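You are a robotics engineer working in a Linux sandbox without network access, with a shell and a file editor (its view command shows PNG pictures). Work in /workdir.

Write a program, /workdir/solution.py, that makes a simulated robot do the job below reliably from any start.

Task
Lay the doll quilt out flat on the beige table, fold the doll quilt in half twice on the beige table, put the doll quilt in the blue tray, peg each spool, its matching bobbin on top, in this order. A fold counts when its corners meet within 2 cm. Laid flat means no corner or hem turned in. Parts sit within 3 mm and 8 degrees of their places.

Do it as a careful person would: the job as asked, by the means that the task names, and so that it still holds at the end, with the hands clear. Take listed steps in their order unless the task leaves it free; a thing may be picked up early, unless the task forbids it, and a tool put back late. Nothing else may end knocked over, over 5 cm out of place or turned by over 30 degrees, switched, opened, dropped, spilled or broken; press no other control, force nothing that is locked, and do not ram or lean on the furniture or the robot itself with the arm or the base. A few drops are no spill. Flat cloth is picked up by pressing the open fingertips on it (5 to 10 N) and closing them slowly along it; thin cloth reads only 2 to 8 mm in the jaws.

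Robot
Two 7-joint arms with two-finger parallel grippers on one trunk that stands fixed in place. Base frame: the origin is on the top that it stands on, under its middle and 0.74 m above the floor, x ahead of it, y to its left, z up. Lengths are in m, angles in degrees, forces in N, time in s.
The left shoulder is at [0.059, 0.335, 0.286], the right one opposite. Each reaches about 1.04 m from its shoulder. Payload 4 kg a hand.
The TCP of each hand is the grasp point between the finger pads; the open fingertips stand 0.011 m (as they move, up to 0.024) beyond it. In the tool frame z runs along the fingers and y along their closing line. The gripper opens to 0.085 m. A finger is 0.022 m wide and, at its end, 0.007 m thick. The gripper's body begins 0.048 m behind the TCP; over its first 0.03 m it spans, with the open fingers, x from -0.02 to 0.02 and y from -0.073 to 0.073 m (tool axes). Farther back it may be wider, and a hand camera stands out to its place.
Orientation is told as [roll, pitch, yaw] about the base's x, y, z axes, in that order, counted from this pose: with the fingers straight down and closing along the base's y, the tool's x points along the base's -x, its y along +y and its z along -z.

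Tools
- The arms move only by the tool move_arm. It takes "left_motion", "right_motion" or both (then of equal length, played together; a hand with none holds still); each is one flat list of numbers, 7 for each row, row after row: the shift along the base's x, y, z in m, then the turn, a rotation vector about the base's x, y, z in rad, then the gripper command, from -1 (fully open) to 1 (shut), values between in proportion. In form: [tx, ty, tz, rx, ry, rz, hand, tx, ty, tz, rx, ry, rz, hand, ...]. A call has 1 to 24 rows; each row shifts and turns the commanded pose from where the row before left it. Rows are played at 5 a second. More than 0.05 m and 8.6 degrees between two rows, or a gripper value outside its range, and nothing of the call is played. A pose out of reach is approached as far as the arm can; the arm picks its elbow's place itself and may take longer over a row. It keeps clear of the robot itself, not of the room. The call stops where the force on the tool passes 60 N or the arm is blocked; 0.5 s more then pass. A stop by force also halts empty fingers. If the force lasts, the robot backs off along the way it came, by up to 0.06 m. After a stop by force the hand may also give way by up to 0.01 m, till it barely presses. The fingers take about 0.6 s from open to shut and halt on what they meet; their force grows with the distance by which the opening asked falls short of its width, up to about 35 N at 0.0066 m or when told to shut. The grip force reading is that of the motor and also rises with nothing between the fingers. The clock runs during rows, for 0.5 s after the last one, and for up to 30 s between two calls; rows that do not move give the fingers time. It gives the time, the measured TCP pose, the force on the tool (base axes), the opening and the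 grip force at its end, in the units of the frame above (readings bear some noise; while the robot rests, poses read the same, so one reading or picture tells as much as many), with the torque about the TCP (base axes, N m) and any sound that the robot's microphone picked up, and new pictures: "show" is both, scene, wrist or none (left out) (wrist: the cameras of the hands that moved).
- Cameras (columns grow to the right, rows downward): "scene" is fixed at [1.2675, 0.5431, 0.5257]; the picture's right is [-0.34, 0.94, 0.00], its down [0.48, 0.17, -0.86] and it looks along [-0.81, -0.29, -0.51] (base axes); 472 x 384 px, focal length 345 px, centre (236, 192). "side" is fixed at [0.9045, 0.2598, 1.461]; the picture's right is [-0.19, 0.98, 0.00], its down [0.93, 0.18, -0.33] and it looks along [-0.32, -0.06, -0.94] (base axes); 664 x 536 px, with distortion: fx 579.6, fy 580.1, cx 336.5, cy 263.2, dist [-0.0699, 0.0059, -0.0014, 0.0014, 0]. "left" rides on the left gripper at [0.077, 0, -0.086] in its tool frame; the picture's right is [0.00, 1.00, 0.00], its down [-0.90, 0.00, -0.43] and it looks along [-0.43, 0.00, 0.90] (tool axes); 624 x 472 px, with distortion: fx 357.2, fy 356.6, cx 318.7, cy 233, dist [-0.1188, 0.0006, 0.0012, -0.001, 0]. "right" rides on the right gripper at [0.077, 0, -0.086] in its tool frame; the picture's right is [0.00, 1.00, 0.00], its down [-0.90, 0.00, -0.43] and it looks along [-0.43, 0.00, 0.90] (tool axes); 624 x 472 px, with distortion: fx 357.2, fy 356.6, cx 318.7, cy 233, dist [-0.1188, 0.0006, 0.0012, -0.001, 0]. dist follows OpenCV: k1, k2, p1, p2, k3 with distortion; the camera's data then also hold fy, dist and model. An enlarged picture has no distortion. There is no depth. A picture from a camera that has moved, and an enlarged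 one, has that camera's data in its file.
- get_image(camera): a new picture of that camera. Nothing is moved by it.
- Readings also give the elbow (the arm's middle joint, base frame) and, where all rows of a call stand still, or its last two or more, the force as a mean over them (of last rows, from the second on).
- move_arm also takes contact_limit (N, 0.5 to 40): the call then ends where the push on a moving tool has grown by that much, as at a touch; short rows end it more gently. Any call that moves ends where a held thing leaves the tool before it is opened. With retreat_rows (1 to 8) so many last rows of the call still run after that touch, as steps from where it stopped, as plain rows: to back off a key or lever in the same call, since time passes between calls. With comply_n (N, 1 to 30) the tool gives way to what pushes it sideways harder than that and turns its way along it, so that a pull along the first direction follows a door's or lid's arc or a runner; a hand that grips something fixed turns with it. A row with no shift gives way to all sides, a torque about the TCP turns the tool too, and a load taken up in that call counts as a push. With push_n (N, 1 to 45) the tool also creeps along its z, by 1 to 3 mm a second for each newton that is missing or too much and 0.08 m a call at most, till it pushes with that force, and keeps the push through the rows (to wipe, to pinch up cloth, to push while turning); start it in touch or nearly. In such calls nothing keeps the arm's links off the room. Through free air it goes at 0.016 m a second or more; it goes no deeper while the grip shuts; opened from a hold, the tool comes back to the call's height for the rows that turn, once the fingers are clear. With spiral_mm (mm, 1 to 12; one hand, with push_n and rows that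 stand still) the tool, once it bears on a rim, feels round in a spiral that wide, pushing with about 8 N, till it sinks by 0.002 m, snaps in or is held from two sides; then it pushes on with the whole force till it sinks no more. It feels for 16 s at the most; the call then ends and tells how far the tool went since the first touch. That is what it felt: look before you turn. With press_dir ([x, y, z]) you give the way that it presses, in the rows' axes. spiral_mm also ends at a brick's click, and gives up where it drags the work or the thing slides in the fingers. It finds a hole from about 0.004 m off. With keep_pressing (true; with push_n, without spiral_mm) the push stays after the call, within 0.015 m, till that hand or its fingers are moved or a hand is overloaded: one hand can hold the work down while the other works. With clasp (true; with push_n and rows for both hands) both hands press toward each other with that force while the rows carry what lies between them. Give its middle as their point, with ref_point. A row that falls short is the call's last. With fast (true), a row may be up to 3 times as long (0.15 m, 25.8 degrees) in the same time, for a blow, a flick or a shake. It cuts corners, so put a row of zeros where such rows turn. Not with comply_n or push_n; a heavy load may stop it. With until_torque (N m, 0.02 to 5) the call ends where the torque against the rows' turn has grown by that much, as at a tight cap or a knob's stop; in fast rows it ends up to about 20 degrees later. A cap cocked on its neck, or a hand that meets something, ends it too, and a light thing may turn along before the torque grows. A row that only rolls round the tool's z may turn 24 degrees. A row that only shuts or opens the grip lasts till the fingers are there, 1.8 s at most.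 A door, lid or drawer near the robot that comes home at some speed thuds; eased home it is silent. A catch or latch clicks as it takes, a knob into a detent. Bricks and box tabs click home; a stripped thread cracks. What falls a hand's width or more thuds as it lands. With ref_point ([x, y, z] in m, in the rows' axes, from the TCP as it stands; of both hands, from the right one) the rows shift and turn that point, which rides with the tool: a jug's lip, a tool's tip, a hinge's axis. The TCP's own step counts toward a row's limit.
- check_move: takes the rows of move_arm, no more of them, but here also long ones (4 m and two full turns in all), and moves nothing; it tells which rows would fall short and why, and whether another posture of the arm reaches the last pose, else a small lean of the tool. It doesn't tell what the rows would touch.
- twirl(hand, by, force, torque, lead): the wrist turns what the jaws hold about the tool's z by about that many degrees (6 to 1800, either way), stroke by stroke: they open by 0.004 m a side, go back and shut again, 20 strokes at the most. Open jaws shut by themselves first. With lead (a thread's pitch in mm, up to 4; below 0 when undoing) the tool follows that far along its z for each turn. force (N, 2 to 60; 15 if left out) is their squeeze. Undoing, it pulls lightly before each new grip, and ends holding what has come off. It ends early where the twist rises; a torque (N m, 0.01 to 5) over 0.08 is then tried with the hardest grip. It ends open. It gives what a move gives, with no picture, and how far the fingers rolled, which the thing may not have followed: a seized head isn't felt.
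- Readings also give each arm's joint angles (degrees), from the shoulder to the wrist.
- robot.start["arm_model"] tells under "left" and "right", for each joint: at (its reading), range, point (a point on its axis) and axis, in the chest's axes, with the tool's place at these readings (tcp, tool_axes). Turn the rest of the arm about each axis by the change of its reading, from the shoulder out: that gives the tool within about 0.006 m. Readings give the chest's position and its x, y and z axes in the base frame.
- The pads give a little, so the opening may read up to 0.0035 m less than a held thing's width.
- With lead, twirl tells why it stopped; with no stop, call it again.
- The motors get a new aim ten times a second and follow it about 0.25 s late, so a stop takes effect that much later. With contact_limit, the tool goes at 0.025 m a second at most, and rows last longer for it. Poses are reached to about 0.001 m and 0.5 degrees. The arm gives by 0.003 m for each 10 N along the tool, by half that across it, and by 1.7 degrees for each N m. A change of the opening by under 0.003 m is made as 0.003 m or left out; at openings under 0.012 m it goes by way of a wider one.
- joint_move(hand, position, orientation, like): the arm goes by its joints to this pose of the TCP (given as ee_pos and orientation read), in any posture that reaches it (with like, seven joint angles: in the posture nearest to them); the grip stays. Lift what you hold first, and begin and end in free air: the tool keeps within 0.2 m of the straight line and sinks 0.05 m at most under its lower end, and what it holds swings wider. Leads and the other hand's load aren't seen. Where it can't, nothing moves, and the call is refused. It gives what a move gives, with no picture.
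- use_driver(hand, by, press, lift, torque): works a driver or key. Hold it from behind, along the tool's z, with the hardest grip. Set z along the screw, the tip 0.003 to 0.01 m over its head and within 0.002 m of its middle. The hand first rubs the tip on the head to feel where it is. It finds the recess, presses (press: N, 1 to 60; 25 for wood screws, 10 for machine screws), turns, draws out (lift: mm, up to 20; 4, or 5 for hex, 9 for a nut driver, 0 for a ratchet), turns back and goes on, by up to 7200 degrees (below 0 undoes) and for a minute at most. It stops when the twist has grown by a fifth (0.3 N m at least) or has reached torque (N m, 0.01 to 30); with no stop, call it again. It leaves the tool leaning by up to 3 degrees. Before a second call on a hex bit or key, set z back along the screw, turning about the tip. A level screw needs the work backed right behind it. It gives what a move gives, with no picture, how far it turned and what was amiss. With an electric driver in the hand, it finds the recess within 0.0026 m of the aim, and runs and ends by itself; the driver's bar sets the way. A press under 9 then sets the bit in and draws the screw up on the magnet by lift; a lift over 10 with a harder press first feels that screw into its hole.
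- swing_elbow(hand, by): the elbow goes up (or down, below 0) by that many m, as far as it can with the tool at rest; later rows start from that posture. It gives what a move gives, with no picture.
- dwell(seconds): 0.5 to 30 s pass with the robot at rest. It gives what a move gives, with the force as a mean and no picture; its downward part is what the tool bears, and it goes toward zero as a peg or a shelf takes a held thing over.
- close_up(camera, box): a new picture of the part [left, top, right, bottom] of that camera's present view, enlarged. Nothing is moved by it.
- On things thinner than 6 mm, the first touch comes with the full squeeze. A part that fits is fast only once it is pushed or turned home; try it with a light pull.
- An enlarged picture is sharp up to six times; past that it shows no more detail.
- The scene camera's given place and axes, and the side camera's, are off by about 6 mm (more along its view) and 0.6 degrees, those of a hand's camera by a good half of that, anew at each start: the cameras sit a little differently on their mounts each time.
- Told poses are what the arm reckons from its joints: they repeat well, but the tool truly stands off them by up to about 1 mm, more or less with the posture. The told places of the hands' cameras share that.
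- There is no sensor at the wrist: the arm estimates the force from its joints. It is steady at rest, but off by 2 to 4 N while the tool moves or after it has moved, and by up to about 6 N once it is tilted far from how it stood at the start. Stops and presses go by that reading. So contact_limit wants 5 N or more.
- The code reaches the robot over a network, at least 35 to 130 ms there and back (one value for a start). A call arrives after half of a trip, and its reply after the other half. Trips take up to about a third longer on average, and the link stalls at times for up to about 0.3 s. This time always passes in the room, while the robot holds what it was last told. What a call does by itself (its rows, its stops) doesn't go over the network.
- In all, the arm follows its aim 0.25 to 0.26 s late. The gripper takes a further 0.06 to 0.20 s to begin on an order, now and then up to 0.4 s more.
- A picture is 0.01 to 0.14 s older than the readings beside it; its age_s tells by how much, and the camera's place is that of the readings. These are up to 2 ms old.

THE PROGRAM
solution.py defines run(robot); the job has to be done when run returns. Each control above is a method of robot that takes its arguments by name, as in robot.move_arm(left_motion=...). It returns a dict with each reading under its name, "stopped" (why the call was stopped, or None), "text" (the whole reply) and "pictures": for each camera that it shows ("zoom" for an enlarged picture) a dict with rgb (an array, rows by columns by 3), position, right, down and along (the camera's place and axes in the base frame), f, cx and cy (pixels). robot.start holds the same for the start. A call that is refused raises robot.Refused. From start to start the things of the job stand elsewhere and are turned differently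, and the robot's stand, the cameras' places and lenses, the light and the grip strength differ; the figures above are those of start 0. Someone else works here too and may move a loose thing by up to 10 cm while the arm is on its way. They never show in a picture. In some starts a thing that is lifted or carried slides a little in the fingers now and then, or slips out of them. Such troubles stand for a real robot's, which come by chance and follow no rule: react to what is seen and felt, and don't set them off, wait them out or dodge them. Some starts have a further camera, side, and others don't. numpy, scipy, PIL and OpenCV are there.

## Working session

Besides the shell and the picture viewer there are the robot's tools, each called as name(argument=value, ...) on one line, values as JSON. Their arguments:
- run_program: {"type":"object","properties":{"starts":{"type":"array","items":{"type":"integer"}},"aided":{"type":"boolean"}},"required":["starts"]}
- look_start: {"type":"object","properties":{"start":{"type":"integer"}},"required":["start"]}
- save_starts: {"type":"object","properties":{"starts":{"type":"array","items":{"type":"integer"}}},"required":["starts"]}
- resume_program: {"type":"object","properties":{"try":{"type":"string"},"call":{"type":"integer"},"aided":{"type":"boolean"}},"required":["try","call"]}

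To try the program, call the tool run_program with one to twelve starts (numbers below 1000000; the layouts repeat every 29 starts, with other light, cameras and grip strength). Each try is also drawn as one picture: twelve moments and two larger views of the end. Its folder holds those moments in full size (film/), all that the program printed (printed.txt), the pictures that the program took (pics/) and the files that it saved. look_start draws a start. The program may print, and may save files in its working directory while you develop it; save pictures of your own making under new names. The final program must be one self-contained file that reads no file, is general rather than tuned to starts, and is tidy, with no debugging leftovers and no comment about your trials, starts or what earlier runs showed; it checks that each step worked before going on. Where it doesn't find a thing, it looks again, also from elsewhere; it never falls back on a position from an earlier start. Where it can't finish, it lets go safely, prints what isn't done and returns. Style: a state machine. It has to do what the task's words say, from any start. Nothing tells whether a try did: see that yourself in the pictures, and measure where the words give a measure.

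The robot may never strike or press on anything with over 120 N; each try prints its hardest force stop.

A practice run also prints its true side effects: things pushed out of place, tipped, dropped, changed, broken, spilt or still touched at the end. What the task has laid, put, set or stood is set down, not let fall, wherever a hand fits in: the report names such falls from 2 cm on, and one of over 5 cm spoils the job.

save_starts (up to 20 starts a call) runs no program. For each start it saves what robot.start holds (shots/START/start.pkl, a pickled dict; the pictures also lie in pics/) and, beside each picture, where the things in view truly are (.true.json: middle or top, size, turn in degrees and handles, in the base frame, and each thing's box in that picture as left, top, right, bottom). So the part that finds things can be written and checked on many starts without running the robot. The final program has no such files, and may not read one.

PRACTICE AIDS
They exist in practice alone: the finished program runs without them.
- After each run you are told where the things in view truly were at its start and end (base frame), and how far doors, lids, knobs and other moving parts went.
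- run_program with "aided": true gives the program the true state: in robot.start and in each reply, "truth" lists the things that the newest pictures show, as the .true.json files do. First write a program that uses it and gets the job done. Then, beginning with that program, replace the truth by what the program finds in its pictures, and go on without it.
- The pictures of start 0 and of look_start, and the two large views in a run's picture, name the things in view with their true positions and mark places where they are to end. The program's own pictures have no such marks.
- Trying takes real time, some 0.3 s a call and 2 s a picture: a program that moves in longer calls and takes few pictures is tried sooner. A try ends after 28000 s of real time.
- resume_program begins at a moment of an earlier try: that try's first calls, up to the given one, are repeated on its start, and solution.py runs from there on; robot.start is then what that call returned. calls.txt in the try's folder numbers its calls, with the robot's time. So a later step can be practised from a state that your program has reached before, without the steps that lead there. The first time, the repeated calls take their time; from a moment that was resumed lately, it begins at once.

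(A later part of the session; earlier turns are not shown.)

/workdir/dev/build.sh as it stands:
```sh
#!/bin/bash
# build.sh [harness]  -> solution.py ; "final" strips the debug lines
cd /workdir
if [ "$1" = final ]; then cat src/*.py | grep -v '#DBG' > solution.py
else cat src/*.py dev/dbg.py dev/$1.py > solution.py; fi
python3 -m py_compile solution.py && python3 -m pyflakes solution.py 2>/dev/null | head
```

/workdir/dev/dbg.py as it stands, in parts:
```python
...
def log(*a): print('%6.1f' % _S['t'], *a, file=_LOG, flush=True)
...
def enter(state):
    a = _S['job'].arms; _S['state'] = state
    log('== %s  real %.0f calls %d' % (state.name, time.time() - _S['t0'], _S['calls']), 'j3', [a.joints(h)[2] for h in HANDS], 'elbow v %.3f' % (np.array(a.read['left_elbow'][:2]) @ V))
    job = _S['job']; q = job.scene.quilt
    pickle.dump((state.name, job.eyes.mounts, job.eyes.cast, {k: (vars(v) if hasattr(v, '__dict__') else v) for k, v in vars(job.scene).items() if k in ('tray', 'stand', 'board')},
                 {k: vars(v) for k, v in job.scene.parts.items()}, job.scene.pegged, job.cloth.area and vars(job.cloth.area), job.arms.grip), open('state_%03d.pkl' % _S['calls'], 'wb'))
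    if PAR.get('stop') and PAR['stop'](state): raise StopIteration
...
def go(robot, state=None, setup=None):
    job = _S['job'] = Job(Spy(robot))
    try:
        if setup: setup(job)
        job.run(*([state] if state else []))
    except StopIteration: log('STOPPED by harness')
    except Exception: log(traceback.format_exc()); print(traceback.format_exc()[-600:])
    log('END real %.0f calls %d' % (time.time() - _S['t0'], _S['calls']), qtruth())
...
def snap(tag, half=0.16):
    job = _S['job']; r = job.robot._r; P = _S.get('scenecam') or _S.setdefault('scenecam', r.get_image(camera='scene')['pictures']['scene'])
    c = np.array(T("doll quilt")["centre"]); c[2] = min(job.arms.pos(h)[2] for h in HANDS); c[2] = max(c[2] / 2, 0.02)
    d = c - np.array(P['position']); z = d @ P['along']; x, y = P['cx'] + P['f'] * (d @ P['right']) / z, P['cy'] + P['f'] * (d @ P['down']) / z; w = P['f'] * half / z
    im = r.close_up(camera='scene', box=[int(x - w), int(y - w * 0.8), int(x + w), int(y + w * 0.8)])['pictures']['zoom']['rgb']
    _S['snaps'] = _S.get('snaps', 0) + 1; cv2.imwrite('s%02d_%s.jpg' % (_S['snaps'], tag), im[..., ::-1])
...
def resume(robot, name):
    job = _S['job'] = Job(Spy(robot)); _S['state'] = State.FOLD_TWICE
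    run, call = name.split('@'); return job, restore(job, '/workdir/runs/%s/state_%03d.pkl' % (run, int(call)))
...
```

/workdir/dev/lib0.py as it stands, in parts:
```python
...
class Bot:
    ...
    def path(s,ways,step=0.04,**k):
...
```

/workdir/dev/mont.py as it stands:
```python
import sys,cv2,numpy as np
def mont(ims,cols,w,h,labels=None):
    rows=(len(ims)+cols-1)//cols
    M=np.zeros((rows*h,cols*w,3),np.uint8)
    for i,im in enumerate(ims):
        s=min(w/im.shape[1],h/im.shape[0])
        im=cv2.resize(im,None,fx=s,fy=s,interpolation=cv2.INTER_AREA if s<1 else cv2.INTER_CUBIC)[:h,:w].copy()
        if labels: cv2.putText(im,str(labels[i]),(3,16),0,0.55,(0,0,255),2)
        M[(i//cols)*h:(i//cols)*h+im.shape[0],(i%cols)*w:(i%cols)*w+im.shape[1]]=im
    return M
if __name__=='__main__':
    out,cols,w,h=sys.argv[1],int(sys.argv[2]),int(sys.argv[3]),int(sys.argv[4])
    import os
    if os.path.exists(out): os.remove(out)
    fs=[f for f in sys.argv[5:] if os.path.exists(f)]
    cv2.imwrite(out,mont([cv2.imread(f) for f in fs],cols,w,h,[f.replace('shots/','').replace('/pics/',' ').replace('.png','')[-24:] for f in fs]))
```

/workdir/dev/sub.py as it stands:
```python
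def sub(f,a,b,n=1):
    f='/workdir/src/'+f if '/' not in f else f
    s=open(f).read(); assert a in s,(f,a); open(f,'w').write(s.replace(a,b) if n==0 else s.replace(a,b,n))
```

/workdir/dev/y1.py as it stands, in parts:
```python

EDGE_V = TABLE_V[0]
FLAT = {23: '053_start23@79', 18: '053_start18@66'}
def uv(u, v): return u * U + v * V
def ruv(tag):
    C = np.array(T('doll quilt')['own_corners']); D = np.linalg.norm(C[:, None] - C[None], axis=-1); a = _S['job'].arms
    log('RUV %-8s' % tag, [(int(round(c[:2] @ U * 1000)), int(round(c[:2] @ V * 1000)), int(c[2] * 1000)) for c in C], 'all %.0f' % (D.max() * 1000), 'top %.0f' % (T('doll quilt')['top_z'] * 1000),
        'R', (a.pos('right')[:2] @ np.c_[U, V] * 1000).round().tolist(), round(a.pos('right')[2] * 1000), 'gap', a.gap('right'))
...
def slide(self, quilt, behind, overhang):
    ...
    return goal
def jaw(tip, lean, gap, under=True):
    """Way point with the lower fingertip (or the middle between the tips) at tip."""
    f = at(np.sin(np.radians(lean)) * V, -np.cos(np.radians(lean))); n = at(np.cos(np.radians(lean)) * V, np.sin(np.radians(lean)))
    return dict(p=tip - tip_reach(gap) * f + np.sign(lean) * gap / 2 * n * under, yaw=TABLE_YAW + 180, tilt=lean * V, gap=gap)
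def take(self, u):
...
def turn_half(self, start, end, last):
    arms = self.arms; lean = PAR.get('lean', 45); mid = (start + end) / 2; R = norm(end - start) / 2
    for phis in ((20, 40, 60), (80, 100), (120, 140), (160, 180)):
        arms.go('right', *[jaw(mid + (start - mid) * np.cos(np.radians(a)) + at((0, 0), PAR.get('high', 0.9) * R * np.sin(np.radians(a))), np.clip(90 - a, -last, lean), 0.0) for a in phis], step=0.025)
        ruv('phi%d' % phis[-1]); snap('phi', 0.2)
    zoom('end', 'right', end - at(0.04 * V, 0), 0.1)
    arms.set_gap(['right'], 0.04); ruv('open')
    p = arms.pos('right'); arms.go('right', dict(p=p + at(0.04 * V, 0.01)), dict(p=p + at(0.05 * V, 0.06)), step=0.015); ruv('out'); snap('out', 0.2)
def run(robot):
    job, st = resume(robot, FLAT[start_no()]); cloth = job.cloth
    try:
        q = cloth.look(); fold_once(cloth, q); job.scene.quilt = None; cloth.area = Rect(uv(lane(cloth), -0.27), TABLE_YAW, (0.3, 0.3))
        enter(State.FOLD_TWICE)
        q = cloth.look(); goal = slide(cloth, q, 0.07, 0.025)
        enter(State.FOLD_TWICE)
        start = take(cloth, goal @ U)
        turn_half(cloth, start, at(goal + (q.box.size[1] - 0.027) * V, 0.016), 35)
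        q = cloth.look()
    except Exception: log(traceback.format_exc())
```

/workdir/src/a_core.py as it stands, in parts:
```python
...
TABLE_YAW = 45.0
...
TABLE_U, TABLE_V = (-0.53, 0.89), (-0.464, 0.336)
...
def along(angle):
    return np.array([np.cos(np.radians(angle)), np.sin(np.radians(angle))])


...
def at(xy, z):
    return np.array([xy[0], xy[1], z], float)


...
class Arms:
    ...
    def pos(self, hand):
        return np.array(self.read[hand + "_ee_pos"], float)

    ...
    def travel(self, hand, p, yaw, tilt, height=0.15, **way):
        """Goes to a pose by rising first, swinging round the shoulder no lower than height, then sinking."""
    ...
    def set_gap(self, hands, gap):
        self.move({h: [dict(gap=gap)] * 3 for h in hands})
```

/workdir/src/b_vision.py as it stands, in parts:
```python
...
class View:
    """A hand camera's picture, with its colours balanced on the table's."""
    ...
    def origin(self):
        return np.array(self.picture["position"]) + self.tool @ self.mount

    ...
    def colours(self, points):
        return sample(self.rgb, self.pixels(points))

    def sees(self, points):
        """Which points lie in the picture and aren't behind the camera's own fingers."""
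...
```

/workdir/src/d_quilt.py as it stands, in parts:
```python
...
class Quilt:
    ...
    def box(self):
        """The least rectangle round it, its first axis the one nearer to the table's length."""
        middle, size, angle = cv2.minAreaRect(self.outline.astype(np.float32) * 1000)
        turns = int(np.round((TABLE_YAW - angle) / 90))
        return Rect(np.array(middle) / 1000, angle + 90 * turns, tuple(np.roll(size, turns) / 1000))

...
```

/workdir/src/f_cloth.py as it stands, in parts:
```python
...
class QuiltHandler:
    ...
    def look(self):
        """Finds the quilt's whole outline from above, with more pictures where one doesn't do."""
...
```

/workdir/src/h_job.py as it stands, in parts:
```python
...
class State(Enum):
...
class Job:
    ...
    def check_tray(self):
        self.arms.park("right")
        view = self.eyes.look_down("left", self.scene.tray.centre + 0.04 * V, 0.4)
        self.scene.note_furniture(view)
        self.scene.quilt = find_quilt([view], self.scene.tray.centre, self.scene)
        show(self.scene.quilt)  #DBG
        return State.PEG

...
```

```bash
cd /workdir; cut -c1-220 runs/061_start23/log.txt; python3 dev/mont.py /tmp/m.png 4 420 330 runs/061_start23/s*.jpg runs/061_start23/q*.jpg 
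```

```text
 154.2 mount right [0.0035 0.0008 0.0027]
 154.2    pic v001_right
 154.2 quilt area 0.967 flat True box [0.3315 0.3373] 45.4 hem 0.99 Q [(274, -304, 2), (604, -313, 1), (603, 22, 6), (272, 22, 1)] open 0.97 top 0.013 pair 331 all 471
 154.2 True {'left': Pinch(xy=array([0.30312065, 0.31451095]), yaw=135.76950500970483, lean=np.float64(-6.0), width=0.05, shift=(0.0, 0.0)), 'right': Pinch(xy=array([0.51720316, 0.10610299]), yaw=135.76950500970483, lean
 160.0    pic v002_left
 160.0 drift [0.0024 0.0002] 0.02
 160.0    pic v003_right
 160.0 drift [ 0.0016 -0.0014] 0.04
 162.8 RUV touch    [(274, -304, 2), (604, -313, 1), (603, 22, 6), (272, 22, 1)] all 471 top 13 R [441.0, -293.0] 22 gap 0.05
 166.4 RUV closed   [(296, -308, 2), (589, -312, 1), (587, 24, 5), (292, 21, 1)] all 446 top 22 R [442.0, -293.0] 26 gap 0.002
 171.3 RUV carried  [(419, -441, 1), (421, -444, 1), (424, -111, 5), (408, -112, 1)] all 333 top 27 R [272.0, -426.0] 31 gap 0.002
 175.3 RUV released [(419, -441, 1), (421, -444, 1), (424, -112, 5), (410, -113, 1)] all 332 top 17 R [272.0, -436.0] 201 gap 0.05
 175.3 == FOLD_TWICE  real 405 calls 11 j3 [-9.3, 21.2] elbow v 0.132
 181.6    pic v004_right
 181.6 quilt area 0.481 flat False box [0.1656 0.3371] 45.1 hem 0.67 Q [(419, -441, 1), (421, -444, 1), (424, -112, 5), (410, -113, 1)] open 0.49 top 0.017 pair 15 all 332
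 186.3    pic v005_right
 186.3 drift [ 0.0006 -0.0022] 0.02
 189.4 RUV touch    [(419, -441, 1), (422, -445, 1), (424, -112, 5), (410, -113, 1)] all 333 top 17 R [343.0, -374.0] 13 gap 0.0853
 191.0 RUV slid     [(418, -484, -6), (421, -487, -8), (427, -157, 6), (413, -154, 1)] all 333 top 17 R [342.0, -420.0] 12 gap 0.0853
 192.1 == FOLD_TWICE  real 449 calls 20 j3 [27.1, 16.1] elbow v 0.095
 196.2 RUV under    [(418, -484, -6), (421, -487, -8), (427, -157, 6), (413, -154, 1)] all 333 top 17 R [342.0, -447.0] 3 gap 0.0853
 196.2    pic v006_right
 198.5    STOP stopped in row 5 (right hand): the arm was blocked (hand on something outside); the commanded pose is now the measured one
 198.5 Traceback (most recent call last):
  File "solution.py", line 1983, in run
    start = take(cloth, goal @ U)
  File "solution.py", line 1963, in take
    arms.go('right', jaw(tip(-0.005, 0.005), lean, FULL_GAP), jaw(tip(0.0, 0.012), lean, FULL_GAP), step=0.012)
    ~~~~~~~^^^^^^^^^^^^^^^^^^^^^^^^^^^^^^^^^^^^^^^^^^^^^^^^^^^^^^^^^^^^^^^^^^^^^^^^^^^^^^^^^^^^^^^^^^^^^^^^^^^^
  File "solution.py", line 254, in go
    return self.move({hand: ways}, **options)
           ~~~~~~~~~^^^^^^^^^^^^^^^^^^^^^^^^^
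  File "solution.py", line 246, in move
    stopped = self.play(rows, **options)
  File "solution.py", line 214, in play
    raise Mishap(self.read["stopped"])
<run_path>.Mishap: stopped in row 5 (right hand): the arm was blocked (hand on something outside); the commanded pose is now the measured one
```

View /tmp/m.png

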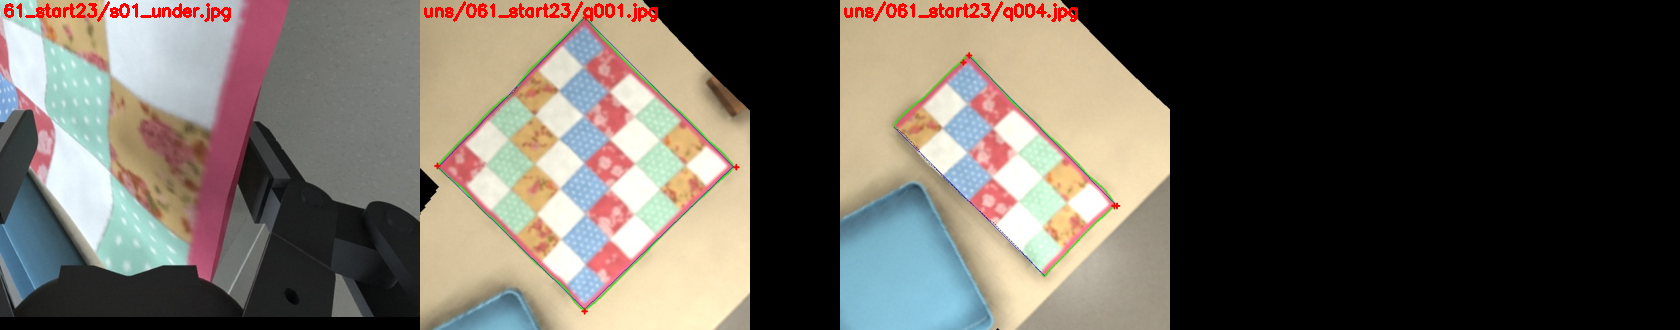

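```bash
cd /workdir; tail -5 runs/061_start23/calls.txt | cut -c1-600; python3 dev/mont.py /tmp/m.png 2 800 600 runs/061_start23/v006_right.png $(ls runs/061_start23/film/*.png | tail -3); ls runs/061_start23/film
```

```text
99 192.1 s move_arm
100 196.2 s move_arm
101 196.2 s get_image
102 196.3 s close_up
103 198.5 s move_arm
00_0s.png
01_16s.png
02_33s.png
03_44s.png
04_64s.png
05_85s.png
06_98s.png
07_115s.png
08_133s.png
09_149s.png
10_182s.png
11_199s.png
```

View /tmp/m.png

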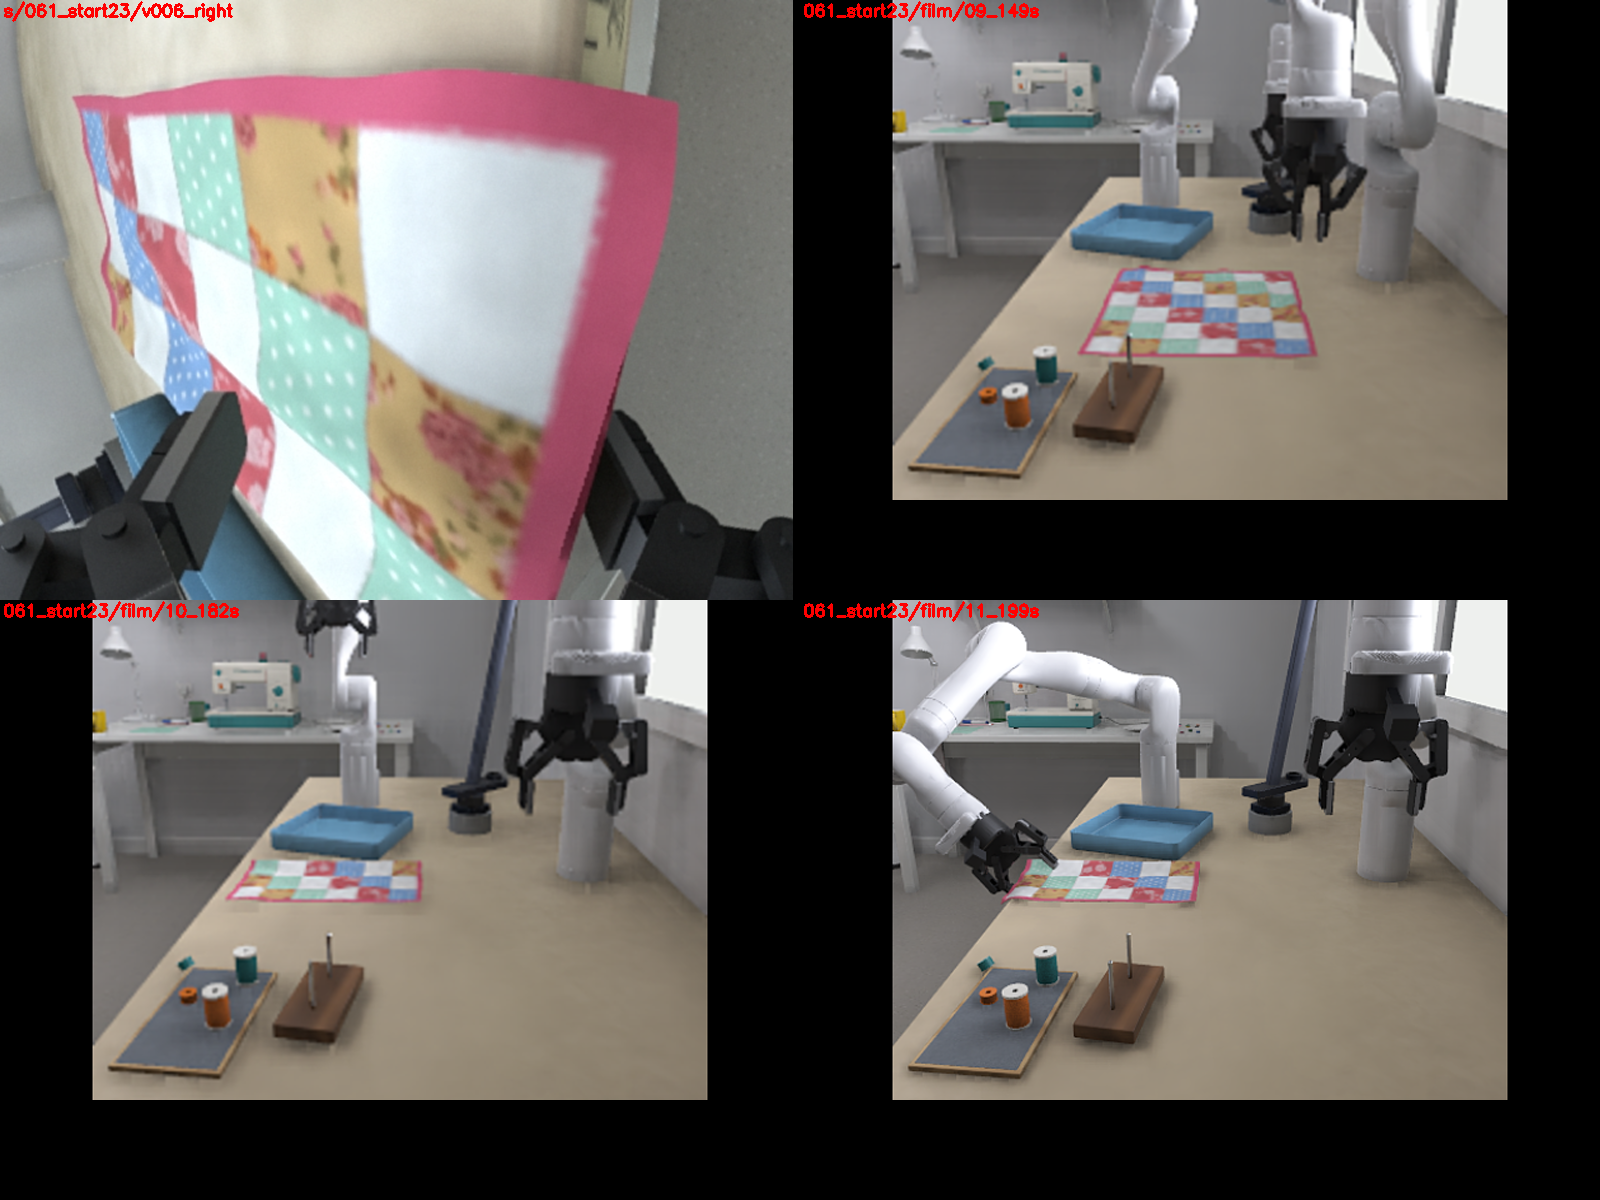

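```bash
cd /workdir; cat dev/ld.py; cat > /tmp/e.py <<'E'
import sys; sys.path.insert(0,'/workdir/dev')
exec(open('/workdir/dev/ld.py').read())
E
python3 - <<'E'
import pickle,glob,numpy as np,cv2,os
os.chdir('/tmp')
src=''.join(l for f in sorted(glob.glob('/workdir/src/*.py')) for l in open(f) if '#DBG' not in l)
exec(src)
def load(p):
    pic,tcp,tool,gap,mount,cast,truth=pickle.load(open(p+'.pkl','rb')); pic['rgb']=cv2.imread(p+'.png')[...,::-1]
    return View(pic,tcp,tool,gap,mount,cast)
ims=[]
for n in ('v004_right','v005_right'):
    v=load('/workdir/runs/061_start23/'+n)
    us,vs=np.meshgrid(np.arange(0.25,0.6,0.0005),np.arange(-0.40,-0.52,-0.0005))
    P=np.dstack([us[...,None]*U+vs[...,None]*V,np.zeros_like(us)])
    im=np.ascontiguousarray((v.colours(P)*v.sees(P)[...,None])[...,::-1].clip(0,255).astype(np.uint8))
    im[128,::6]=(0,0,255); ims.append(cv2.resize(im,None,fx=2,fy=2))
    print(v.origin[:2]@U,v.origin[:2]@V,v.origin[2])
cv2.imwrite('/tmp/m.png',np.vstack(ims))
E
```

```text
import pickle,glob,sys,time
PAR={}
def log(*a): pass
def true_rect(*a): pass
def keep(*a): pass
for f in sorted(glob.glob('/workdir/src/*.py')): exec(compile(open(f).read(),f,'exec'))
def load(f):
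    f=f.replace('.png','.pkl'); p,tcp,tool,gap,mount,cast,T=pickle.load(open(f,'rb')); p['rgb']=cv2.imread(f.replace('.pkl','.png'))[...,::-1]
    return View(p,tcp,tool,gap,mount,cast),{t['name']:t for t in T or []}
sys.path.insert(0,'/workdir/dev')
from mont import mont
0.23597101383062144 -0.27122488312628246 0.5078635780134068
0.34150961972402755 -0.4522529652478895 0.18165714267348976
```

View /tmp/m.png

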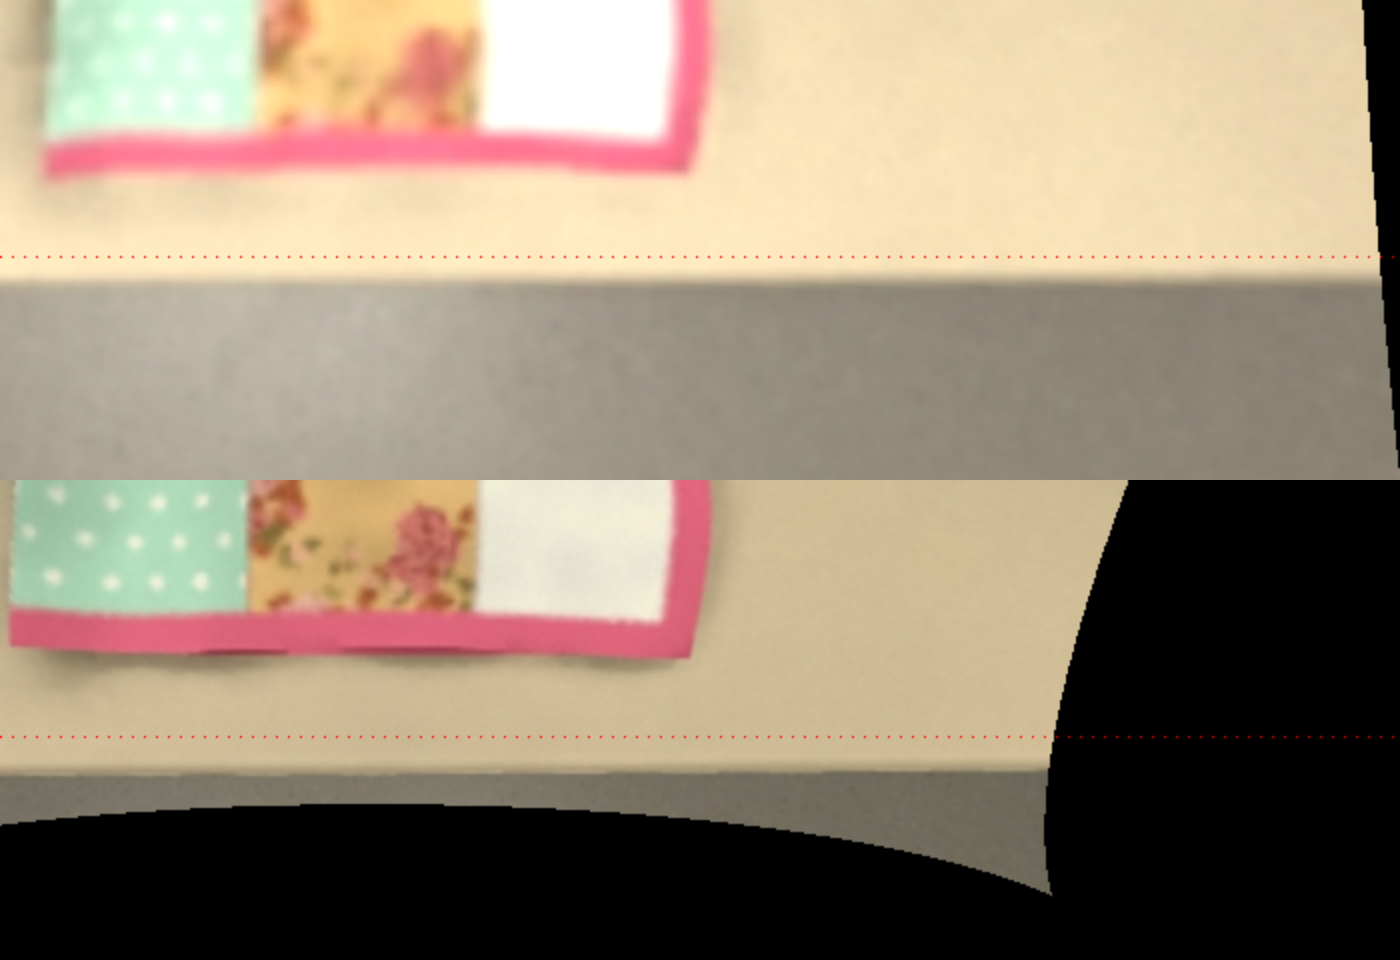

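```bash
cd /workdir; python3 - <<'E'
exec(open('dev/sub.py').read())
s=open('dev/y1.py').read()
s=s[:s.index('def run(robot)')].replace("EDGE_V = TABLE_V[0]","EDGE_V = -0.474")
open('dev/y1.py','w').write(s+'''
def run(robot):
    job, st = resume(robot, '061_start23@11'); cloth, arms = job.cloth, job.arms
    try:
        q = cloth.look()
        for z in (-0.008, -0.03):
            arms.travel('right', at(uv(0.47, -0.50), 0.05), TABLE_YAW + 180, (0, 0), gap=0.0)
            arms.go('right', dict(p=at(uv(0.47, -0.50), z + 0.0245)))
            arms.go('right', dict(p=at(uv(0.47, -0.46), z + 0.0245)), step=0.004, contact_limit=5); log('edge', z, arms.pos('right')[:2] @ V, arms.read['right_ft_force'], arms.read['stopped'])
            arms.go('right', dict(p=at(uv(0.47, -0.51), z + 0.0245)), dict(p=at(uv(0.47, -0.51), 0.06)))
        goal = slide(cloth, q, 0.07, 0.025)
        enter(State.FOLD_TWICE)
        start = take(cloth, goal @ U)
        turn_half(cloth, start, at(goal + (q.box.size[1] - 0.027) * V, 0.016), 35)
        q = cloth.look()
    except Exception: log(traceback.format_exc())
''')
E
dev/build.sh y1
```

```text
(no output)
```

resume_program(try="061_start23", call=90, aided=true)

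```text
start 23: the program ran to its end; ended at 228 s after 42 calls; force stops 0; side effects: none; picture: runs/062_start23/film.png
truly, at the start (base frame, m): doll quilt middle [0.528, 0.452, 0.019], its own corners [[0.562, 0.46, 0.001], [0.578, 0.383, 0.001], [0.394, 0.448, 0.001], [0.484, 0.609, 0.001]], 31% lying open; beige table top [0.172, 0.082, 0.0], turned 45.0 degrees; basket top [0.254, -0.142, 0.004], turned 28.0 degrees; peg stand middle [0.678, 0.351, 0.042], turned 36.0 degrees; teal quilting spool middle [0.473, 0.231, 0.022], turned -85.0 degrees; teal bobbin middle [0.759, 0.156, 0.01], turned 28.0 degrees; orange quilting spool middle [0.789, 0.306, 0.03], turned 41.0 degrees; orange bobbin middle [0.793, 0.238, 0.014], turned 41.0 degrees; blue tray middle [0.254, -0.142, 0.02], turned 28.0 degrees
truly, at the end (base frame, m): doll quilt middle [0.414, 0.071, 0.004], its own corners [[0.412, 0.176, 0.011], [0.404, 0.18, 0.009], [0.422, 0.185, 0.005], [0.41, 0.177, 0.001]], 26% lying open; beige table top [0.172, 0.082, 0.0], turned 45.0 degrees; basket top [0.254, -0.142, 0.004], turned 28.0 degrees; peg stand middle [0.678, 0.351, 0.042], turned 36.0 degrees; teal quilting spool middle [0.72, 0.249, 0.03], turned -79.0 degrees; teal bobbin middle [0.759, 0.156, 0.01], turned 28.0 degrees; orange quilting spool middle [0.789, 0.306, 0.03], turned 41.0 degrees; orange bobbin middle [0.793, 0.238, 0.014], turned 41.0 degrees; blue tray middle [0.254, -0.142, 0.02], turned 28.0 degrees
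```

```bash
cd /workdir; cut -c1-220 runs/062_start23/log.txt; python3 dev/mont.py /tmp/m.png 4 420 330 runs/062_start23/s*.jpg runs/062_start23/q*.jpg 
```

```text
 181.7    pic v001_right
 181.7 quilt area 0.480 flat False box [0.165  0.3363] 45.3 hem 0.67 Q [(419, -441, 1), (421, -444, 1), (424, -112, 5), (410, -113, 1)] open 0.49 top 0.017 pair 15 all 332
 189.2 edge -0.008 -0.4845095664690224 [0.5, -0.5, 1.2] stopped in row 8 (right hand): the force on the tool changed by as much as was asked; the commanded pose now lies on the row's line, as far along as the tool got
 196.3 edge -0.03 -0.4857116479970394 [1.7, -1.2, 1.0] stopped in row 6 (right hand): the force on the tool changed by as much as was asked; the commanded pose now lies on the row's line, as far along as the tool got
 200.8    pic v002_right
 200.8 drift [ 0.0004 -0.0016] 0.03
 203.8 RUV touch    [(419, -441, 1), (422, -445, 1), (424, -112, 5), (410, -113, 1)] all 333 top 17 R [343.0, -374.0] 13 gap 0.0853
 205.6 RUV slid     [(419, -486, -16), (421, -493, -15), (429, -166, 6), (414, -164, 1)] all 329 top 17 R [343.0, -430.0] 12 gap 0.0853
 206.6 == FOLD_TWICE  real 142 calls 17 j3 [27.0, 25.7] elbow v 0.096
 210.7 RUV under    [(419, -486, -16), (421, -492, -16), (429, -166, 6), (414, -164, 1)] all 329 top 17 R [344.0, -457.0] 3 gap 0.0853
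 210.7    pic v003_right
 212.3 RUV raised   [(416, -497, 4), (419, -501, 5), (429, -166, 6), (414, -164, 1)] all 337 top 27 R [343.0, -453.0] 50 gap 0.0853
 212.3    pic v004_right
 214.7 RUV shut     [(416, -496, 6), (419, -499, 5), (429, -166, 6), (414, -164, 1)] all 335 top 28 R [343.0, -489.0] 29 gap 0.002
 214.7    pic v005_right
 216.7 RUV phi60    [(386, -450, 108), (392, -453, 112), (429, -168, 6), (415, -165, 1)] all 309 top 142 R [343.0, -414.0] 144 gap 0.002
 218.7 RUV phi100   [(417, -313, 152), (419, -309, 132), (429, -168, 6), (415, -165, 1)] all 211 top 159 R [344.0, -302.0] 164 gap 0.002
 220.3 RUV phi140   [(412, -199, 96), (405, -180, 79), (429, -168, 6), (415, -165, 1)] all 101 top 113 R [342.0, -209.0] 116 gap 0.002
 221.8 RUV phi180   [(416, -171, 21), (412, -158, 9), (429, -168, 4), (415, -165, 1)] all 22 top 37 R [343.0, -176.0] 36 gap 0.002
 221.8    pic v006_right
 223.5 RUV open     [(416, -167, 11), (413, -158, 8), (429, -168, 5), (415, -165, 1)] all 19 top 25 R [343.0, -176.0] 36 gap 0.0401
 225.4 RUV out      [(416, -167, 11), (413, -158, 9), (429, -168, 5), (415, -165, 1)] all 19 top 21 R [343.0, -125.0] 97 gap 0.0401
 228.3    pic v007_right
 228.3 quilt area 0.247 flat False box [0.1702 0.171 ] 44.7 hem 0.51 Q [(416, -167, 11), (413, -158, 9), (429, -168, 5), (415, -165, 1)] open 0.26 top 0.021 pair 15 all 19
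```

View /tmp/m.png

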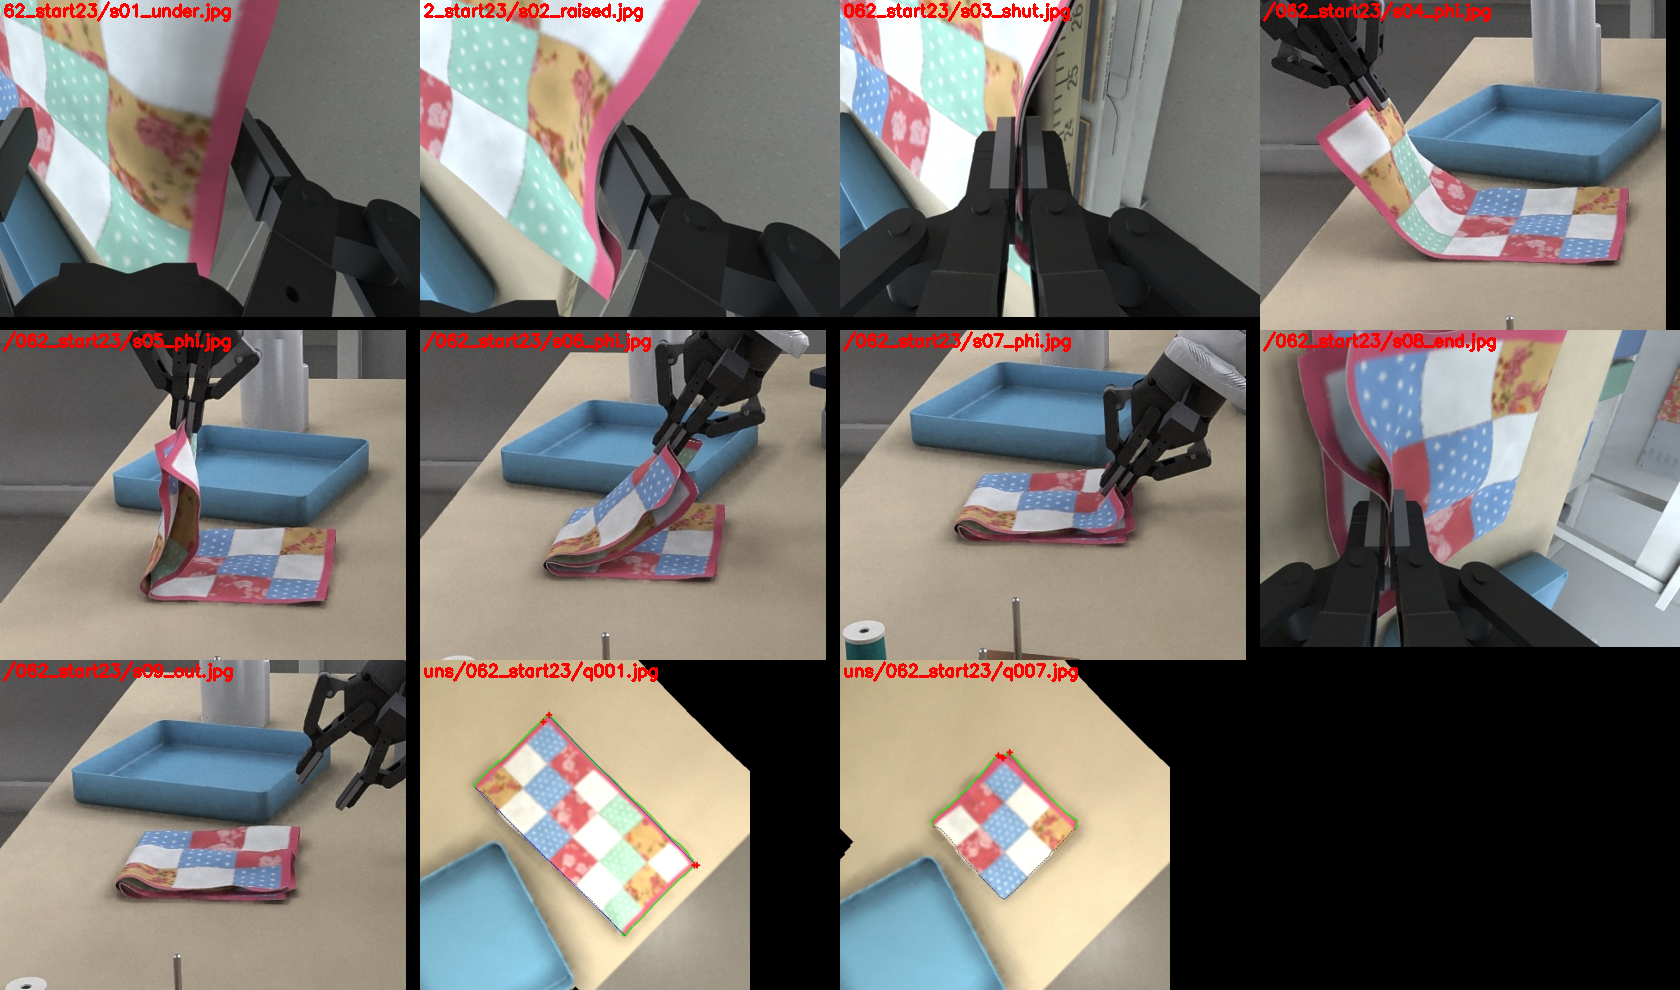

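```bash
cd /workdir; python3 - <<'E'
s=open('dev/y1.py').read()
s=s[:s.index('def run(robot)')].replace("EDGE_V = -0.474","EDGE_V = -0.476")
s=s.replace('''def jaw(tip, lean, gap, under=True):''','''def jaw(tip, lean, gap, toward=TABLE_YAW + 90, under=True):
    V = along(toward)''').replace("yaw=TABLE_YAW + 180, tilt=lean * V","yaw=toward + 90, tilt=lean * V")
open('dev/y1.py','w').write(s+'''
def stow(self, start):
    arms, tray = self.arms, self.scene.tray; R = 0.142
    tail = start + at(R * V, -0.01)
    arms.go('right', *[jaw(tail + at(-R * np.cos(np.radians(a)) * V, R * np.sin(np.radians(a)) + 0.01 + a / 90 * 0.01), min(90 - a, 45), 0.0) for a in (20, 40, 60, 75)], jaw(tail + at(-0.02 * V, 0.22), 0, 0.0), step=0.03)
    ruv('hang'); snap('hang', 0.2)
    square = (tray.angle - TABLE_YAW + 45) % 90 - 45; toward = TABLE_YAW + 180 + square; back = along(toward)
    tail = at(tray.centre + 0.088 * back, 0.004)
    way = lambda d, z, lean: jaw(tail + at(-d * back, z), lean, 0.0, toward)
    arms.go('right', jaw(at((arms.pos('right')[:2] + tray.centre) / 2, 0.22), 10, 0.0, toward - 45), way(0.02, 0.21, 30), step=0.035); ruv('over'); snap('over', 0.2)
    for part in (((0.015, 0.16, 30), (0.04, 0.135, 30), (0.08, 0.11, 35)), ((0.115, 0.075, 35), (0.135, 0.045, 35), (0.145, 0.028, 35))):
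        arms.go('right', *[way(*w) for w in part], step=0.025); ruv('lay'); snap('lay', 0.2)
    arms.set_gap(['right'], 0.035); ruv('open')
    p = arms.pos('right'); arms.go('right', dict(p=p + at(-0.03 * back, 0.025)), dict(p=p + at(-0.04 * back, 0.08)), step=0.015); ruv('out'); snap('out', 0.2)
def run(robot):
    job, st = resume(robot, '062_start23@17'); cloth, arms = job.cloth, job.arms
    try:
        q = cloth.look()
        goal = slide(cloth, q, 0.08, 0.028)
        enter(State.STOW)
        start = take(cloth, goal @ U)
        stow(cloth, start)
        job.check_tray()
    except Exception: log(traceback.format_exc())
''')
E
dev/build.sh y1
```

```text
(no output)
```

resume_program(try="062_start23", call=132, aided=true)

```text
start 23: the program ran to its end; ended at 273 s after 32 calls; force stops 0; side effects: none; picture: runs/063_start23/film.png
truly, at the start (base frame, m): doll quilt middle [0.528, 0.452, 0.019], its own corners [[0.562, 0.46, 0.001], [0.578, 0.383, 0.001], [0.394, 0.448, 0.001], [0.484, 0.609, 0.001]], 31% lying open; beige table top [0.172, 0.082, 0.0], turned 45.0 degrees; basket top [0.254, -0.142, 0.004], turned 28.0 degrees; peg stand middle [0.678, 0.351, 0.042], turned 36.0 degrees; teal quilting spool middle [0.473, 0.231, 0.022], turned -85.0 degrees; teal bobbin middle [0.759, 0.156, 0.01], turned 28.0 degrees; orange quilting spool middle [0.789, 0.306, 0.03], turned 41.0 degrees; orange bobbin middle [0.793, 0.238, 0.014], turned 41.0 degrees; blue tray middle [0.254, -0.142, 0.02], turned 28.0 degrees
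truly, at the end (base frame, m): doll quilt middle [0.259, -0.14, 0.01], its own corners [[0.155, -0.106, 0.016], [0.147, -0.112, 0.011], [0.154, -0.104, 0.006], [0.164, -0.107, 0.005]], 26% lying open; beige table top [0.172, 0.082, 0.0], turned 45.0 degrees; basket top [0.254, -0.142, 0.004], turned 28.0 degrees; peg stand middle [0.678, 0.351, 0.042], turned 36.0 degrees; teal quilting spool middle [0.72, 0.249, 0.03], turned -79.0 degrees; teal bobbin middle [0.759, 0.156, 0.01], turned 28.0 degrees; orange quilting spool middle [0.789, 0.306, 0.03], turned 41.0 degrees; orange bobbin middle [0.793, 0.238, 0.014], turned 41.0 degrees; blue tray middle [0.254, -0.142, 0.02], turned 28.0 degrees
```

```bash
cd /workdir; cut -c1-220 runs/063_start23/log.txt; python3 dev/mont.py /tmp/m.png 4 420 330 runs/063_start23/s*.jpg runs/063_start23/q*.jpg 
```

```text
 229.4    pic v001_right
 229.4 quilt area 0.247 flat False box [0.1707 0.1711] 45.0 hem 0.52 Q [(416, -167, 11), (413, -158, 9), (429, -168, 5), (415, -165, 1)] open 0.26 top 0.021 pair 15 all 19
 234.2    pic v002_right
 234.2 drift [-0.0016  0.0014] 0.06
 237.2 RUV touch    [(416, -167, 11), (413, -158, 8), (429, -168, 5), (415, -165, 1)] all 19 top 21 R [344.0, -245.0] 13 gap 0.0853
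 241.0 RUV slid     [(416, -343, 11), (414, -334, 8), (430, -344, 4), (415, -340, 1)] all 19 top 19 R [343.0, -421.0] 13 gap 0.0853
 242.1 == STOW  real 190 calls 8 j3 [27.0, 26.6] elbow v 0.096
 246.2 RUV under    [(417, -344, 11), (414, -334, 8), (430, -344, 4), (415, -340, 1)] all 19 top 18 R [343.0, -458.0] 3 gap 0.0853
 246.2    pic v003_right
 247.9 RUV raised   [(416, -343, 11), (414, -334, 8), (430, -344, 4), (415, -340, 1)] all 19 top 32 R [344.0, -454.0] 51 gap 0.0853
 247.9    pic v004_right
 250.2 RUV shut     [(419, -341, 11), (416, -332, 8), (430, -342, 3), (415, -339, 1)] all 18 top 29 R [342.0, -491.0] 29 gap 0.0031
 250.2    pic v005_right
 253.2 RUV hang     [(418, -349, 85), (417, -355, 74), (418, -360, 74), (409, -366, 76)] all 21 top 246 R [344.0, -352.0] 247 gap 0.0031
 256.1 RUV over     [(21, -194, 77), (19, -197, 61), (23, -200, 60), (28, -206, 60)] all 22 top 234 R [27.0, -262.0] 234 gap 0.0031
 258.6 RUV lay      [(34, -187, 10), (34, -188, 9), (43, -193, 6), (43, -202, 5)] all 18 top 134 R [87.0, -280.0] 134 gap 0.0031
 260.3 RUV lay      [(34, -184, 16), (24, -182, 11), (35, -182, 6), (40, -192, 5)] all 20 top 52 R [149.0, -300.0] 52 gap 0.0031
 261.7 RUV open     [(34, -184, 16), (25, -183, 11), (35, -182, 6), (40, -192, 5)] all 19 top 37 R [149.0, -300.0] 52 gap 0.0354
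 264.4 RUV out      [(35, -185, 16), (25, -183, 11), (35, -182, 6), (40, -192, 5)] all 19 top 25 R [188.0, -311.0] 132 gap 0.0354
 272.5    pic v006_left
 272.5 tray [ 0.2563 -0.1412] 118.0 ([0.254, -0.142], 28.0)
 272.5 quilt area 0.232 flat False box [0.1791 0.1719] 27.0 hem 0.53 Q [(35, -185, 16), (25, -183, 11), (35, -182, 6), (40, -192, 5)] open 0.26 top 0.025 pair 11 all 19
```

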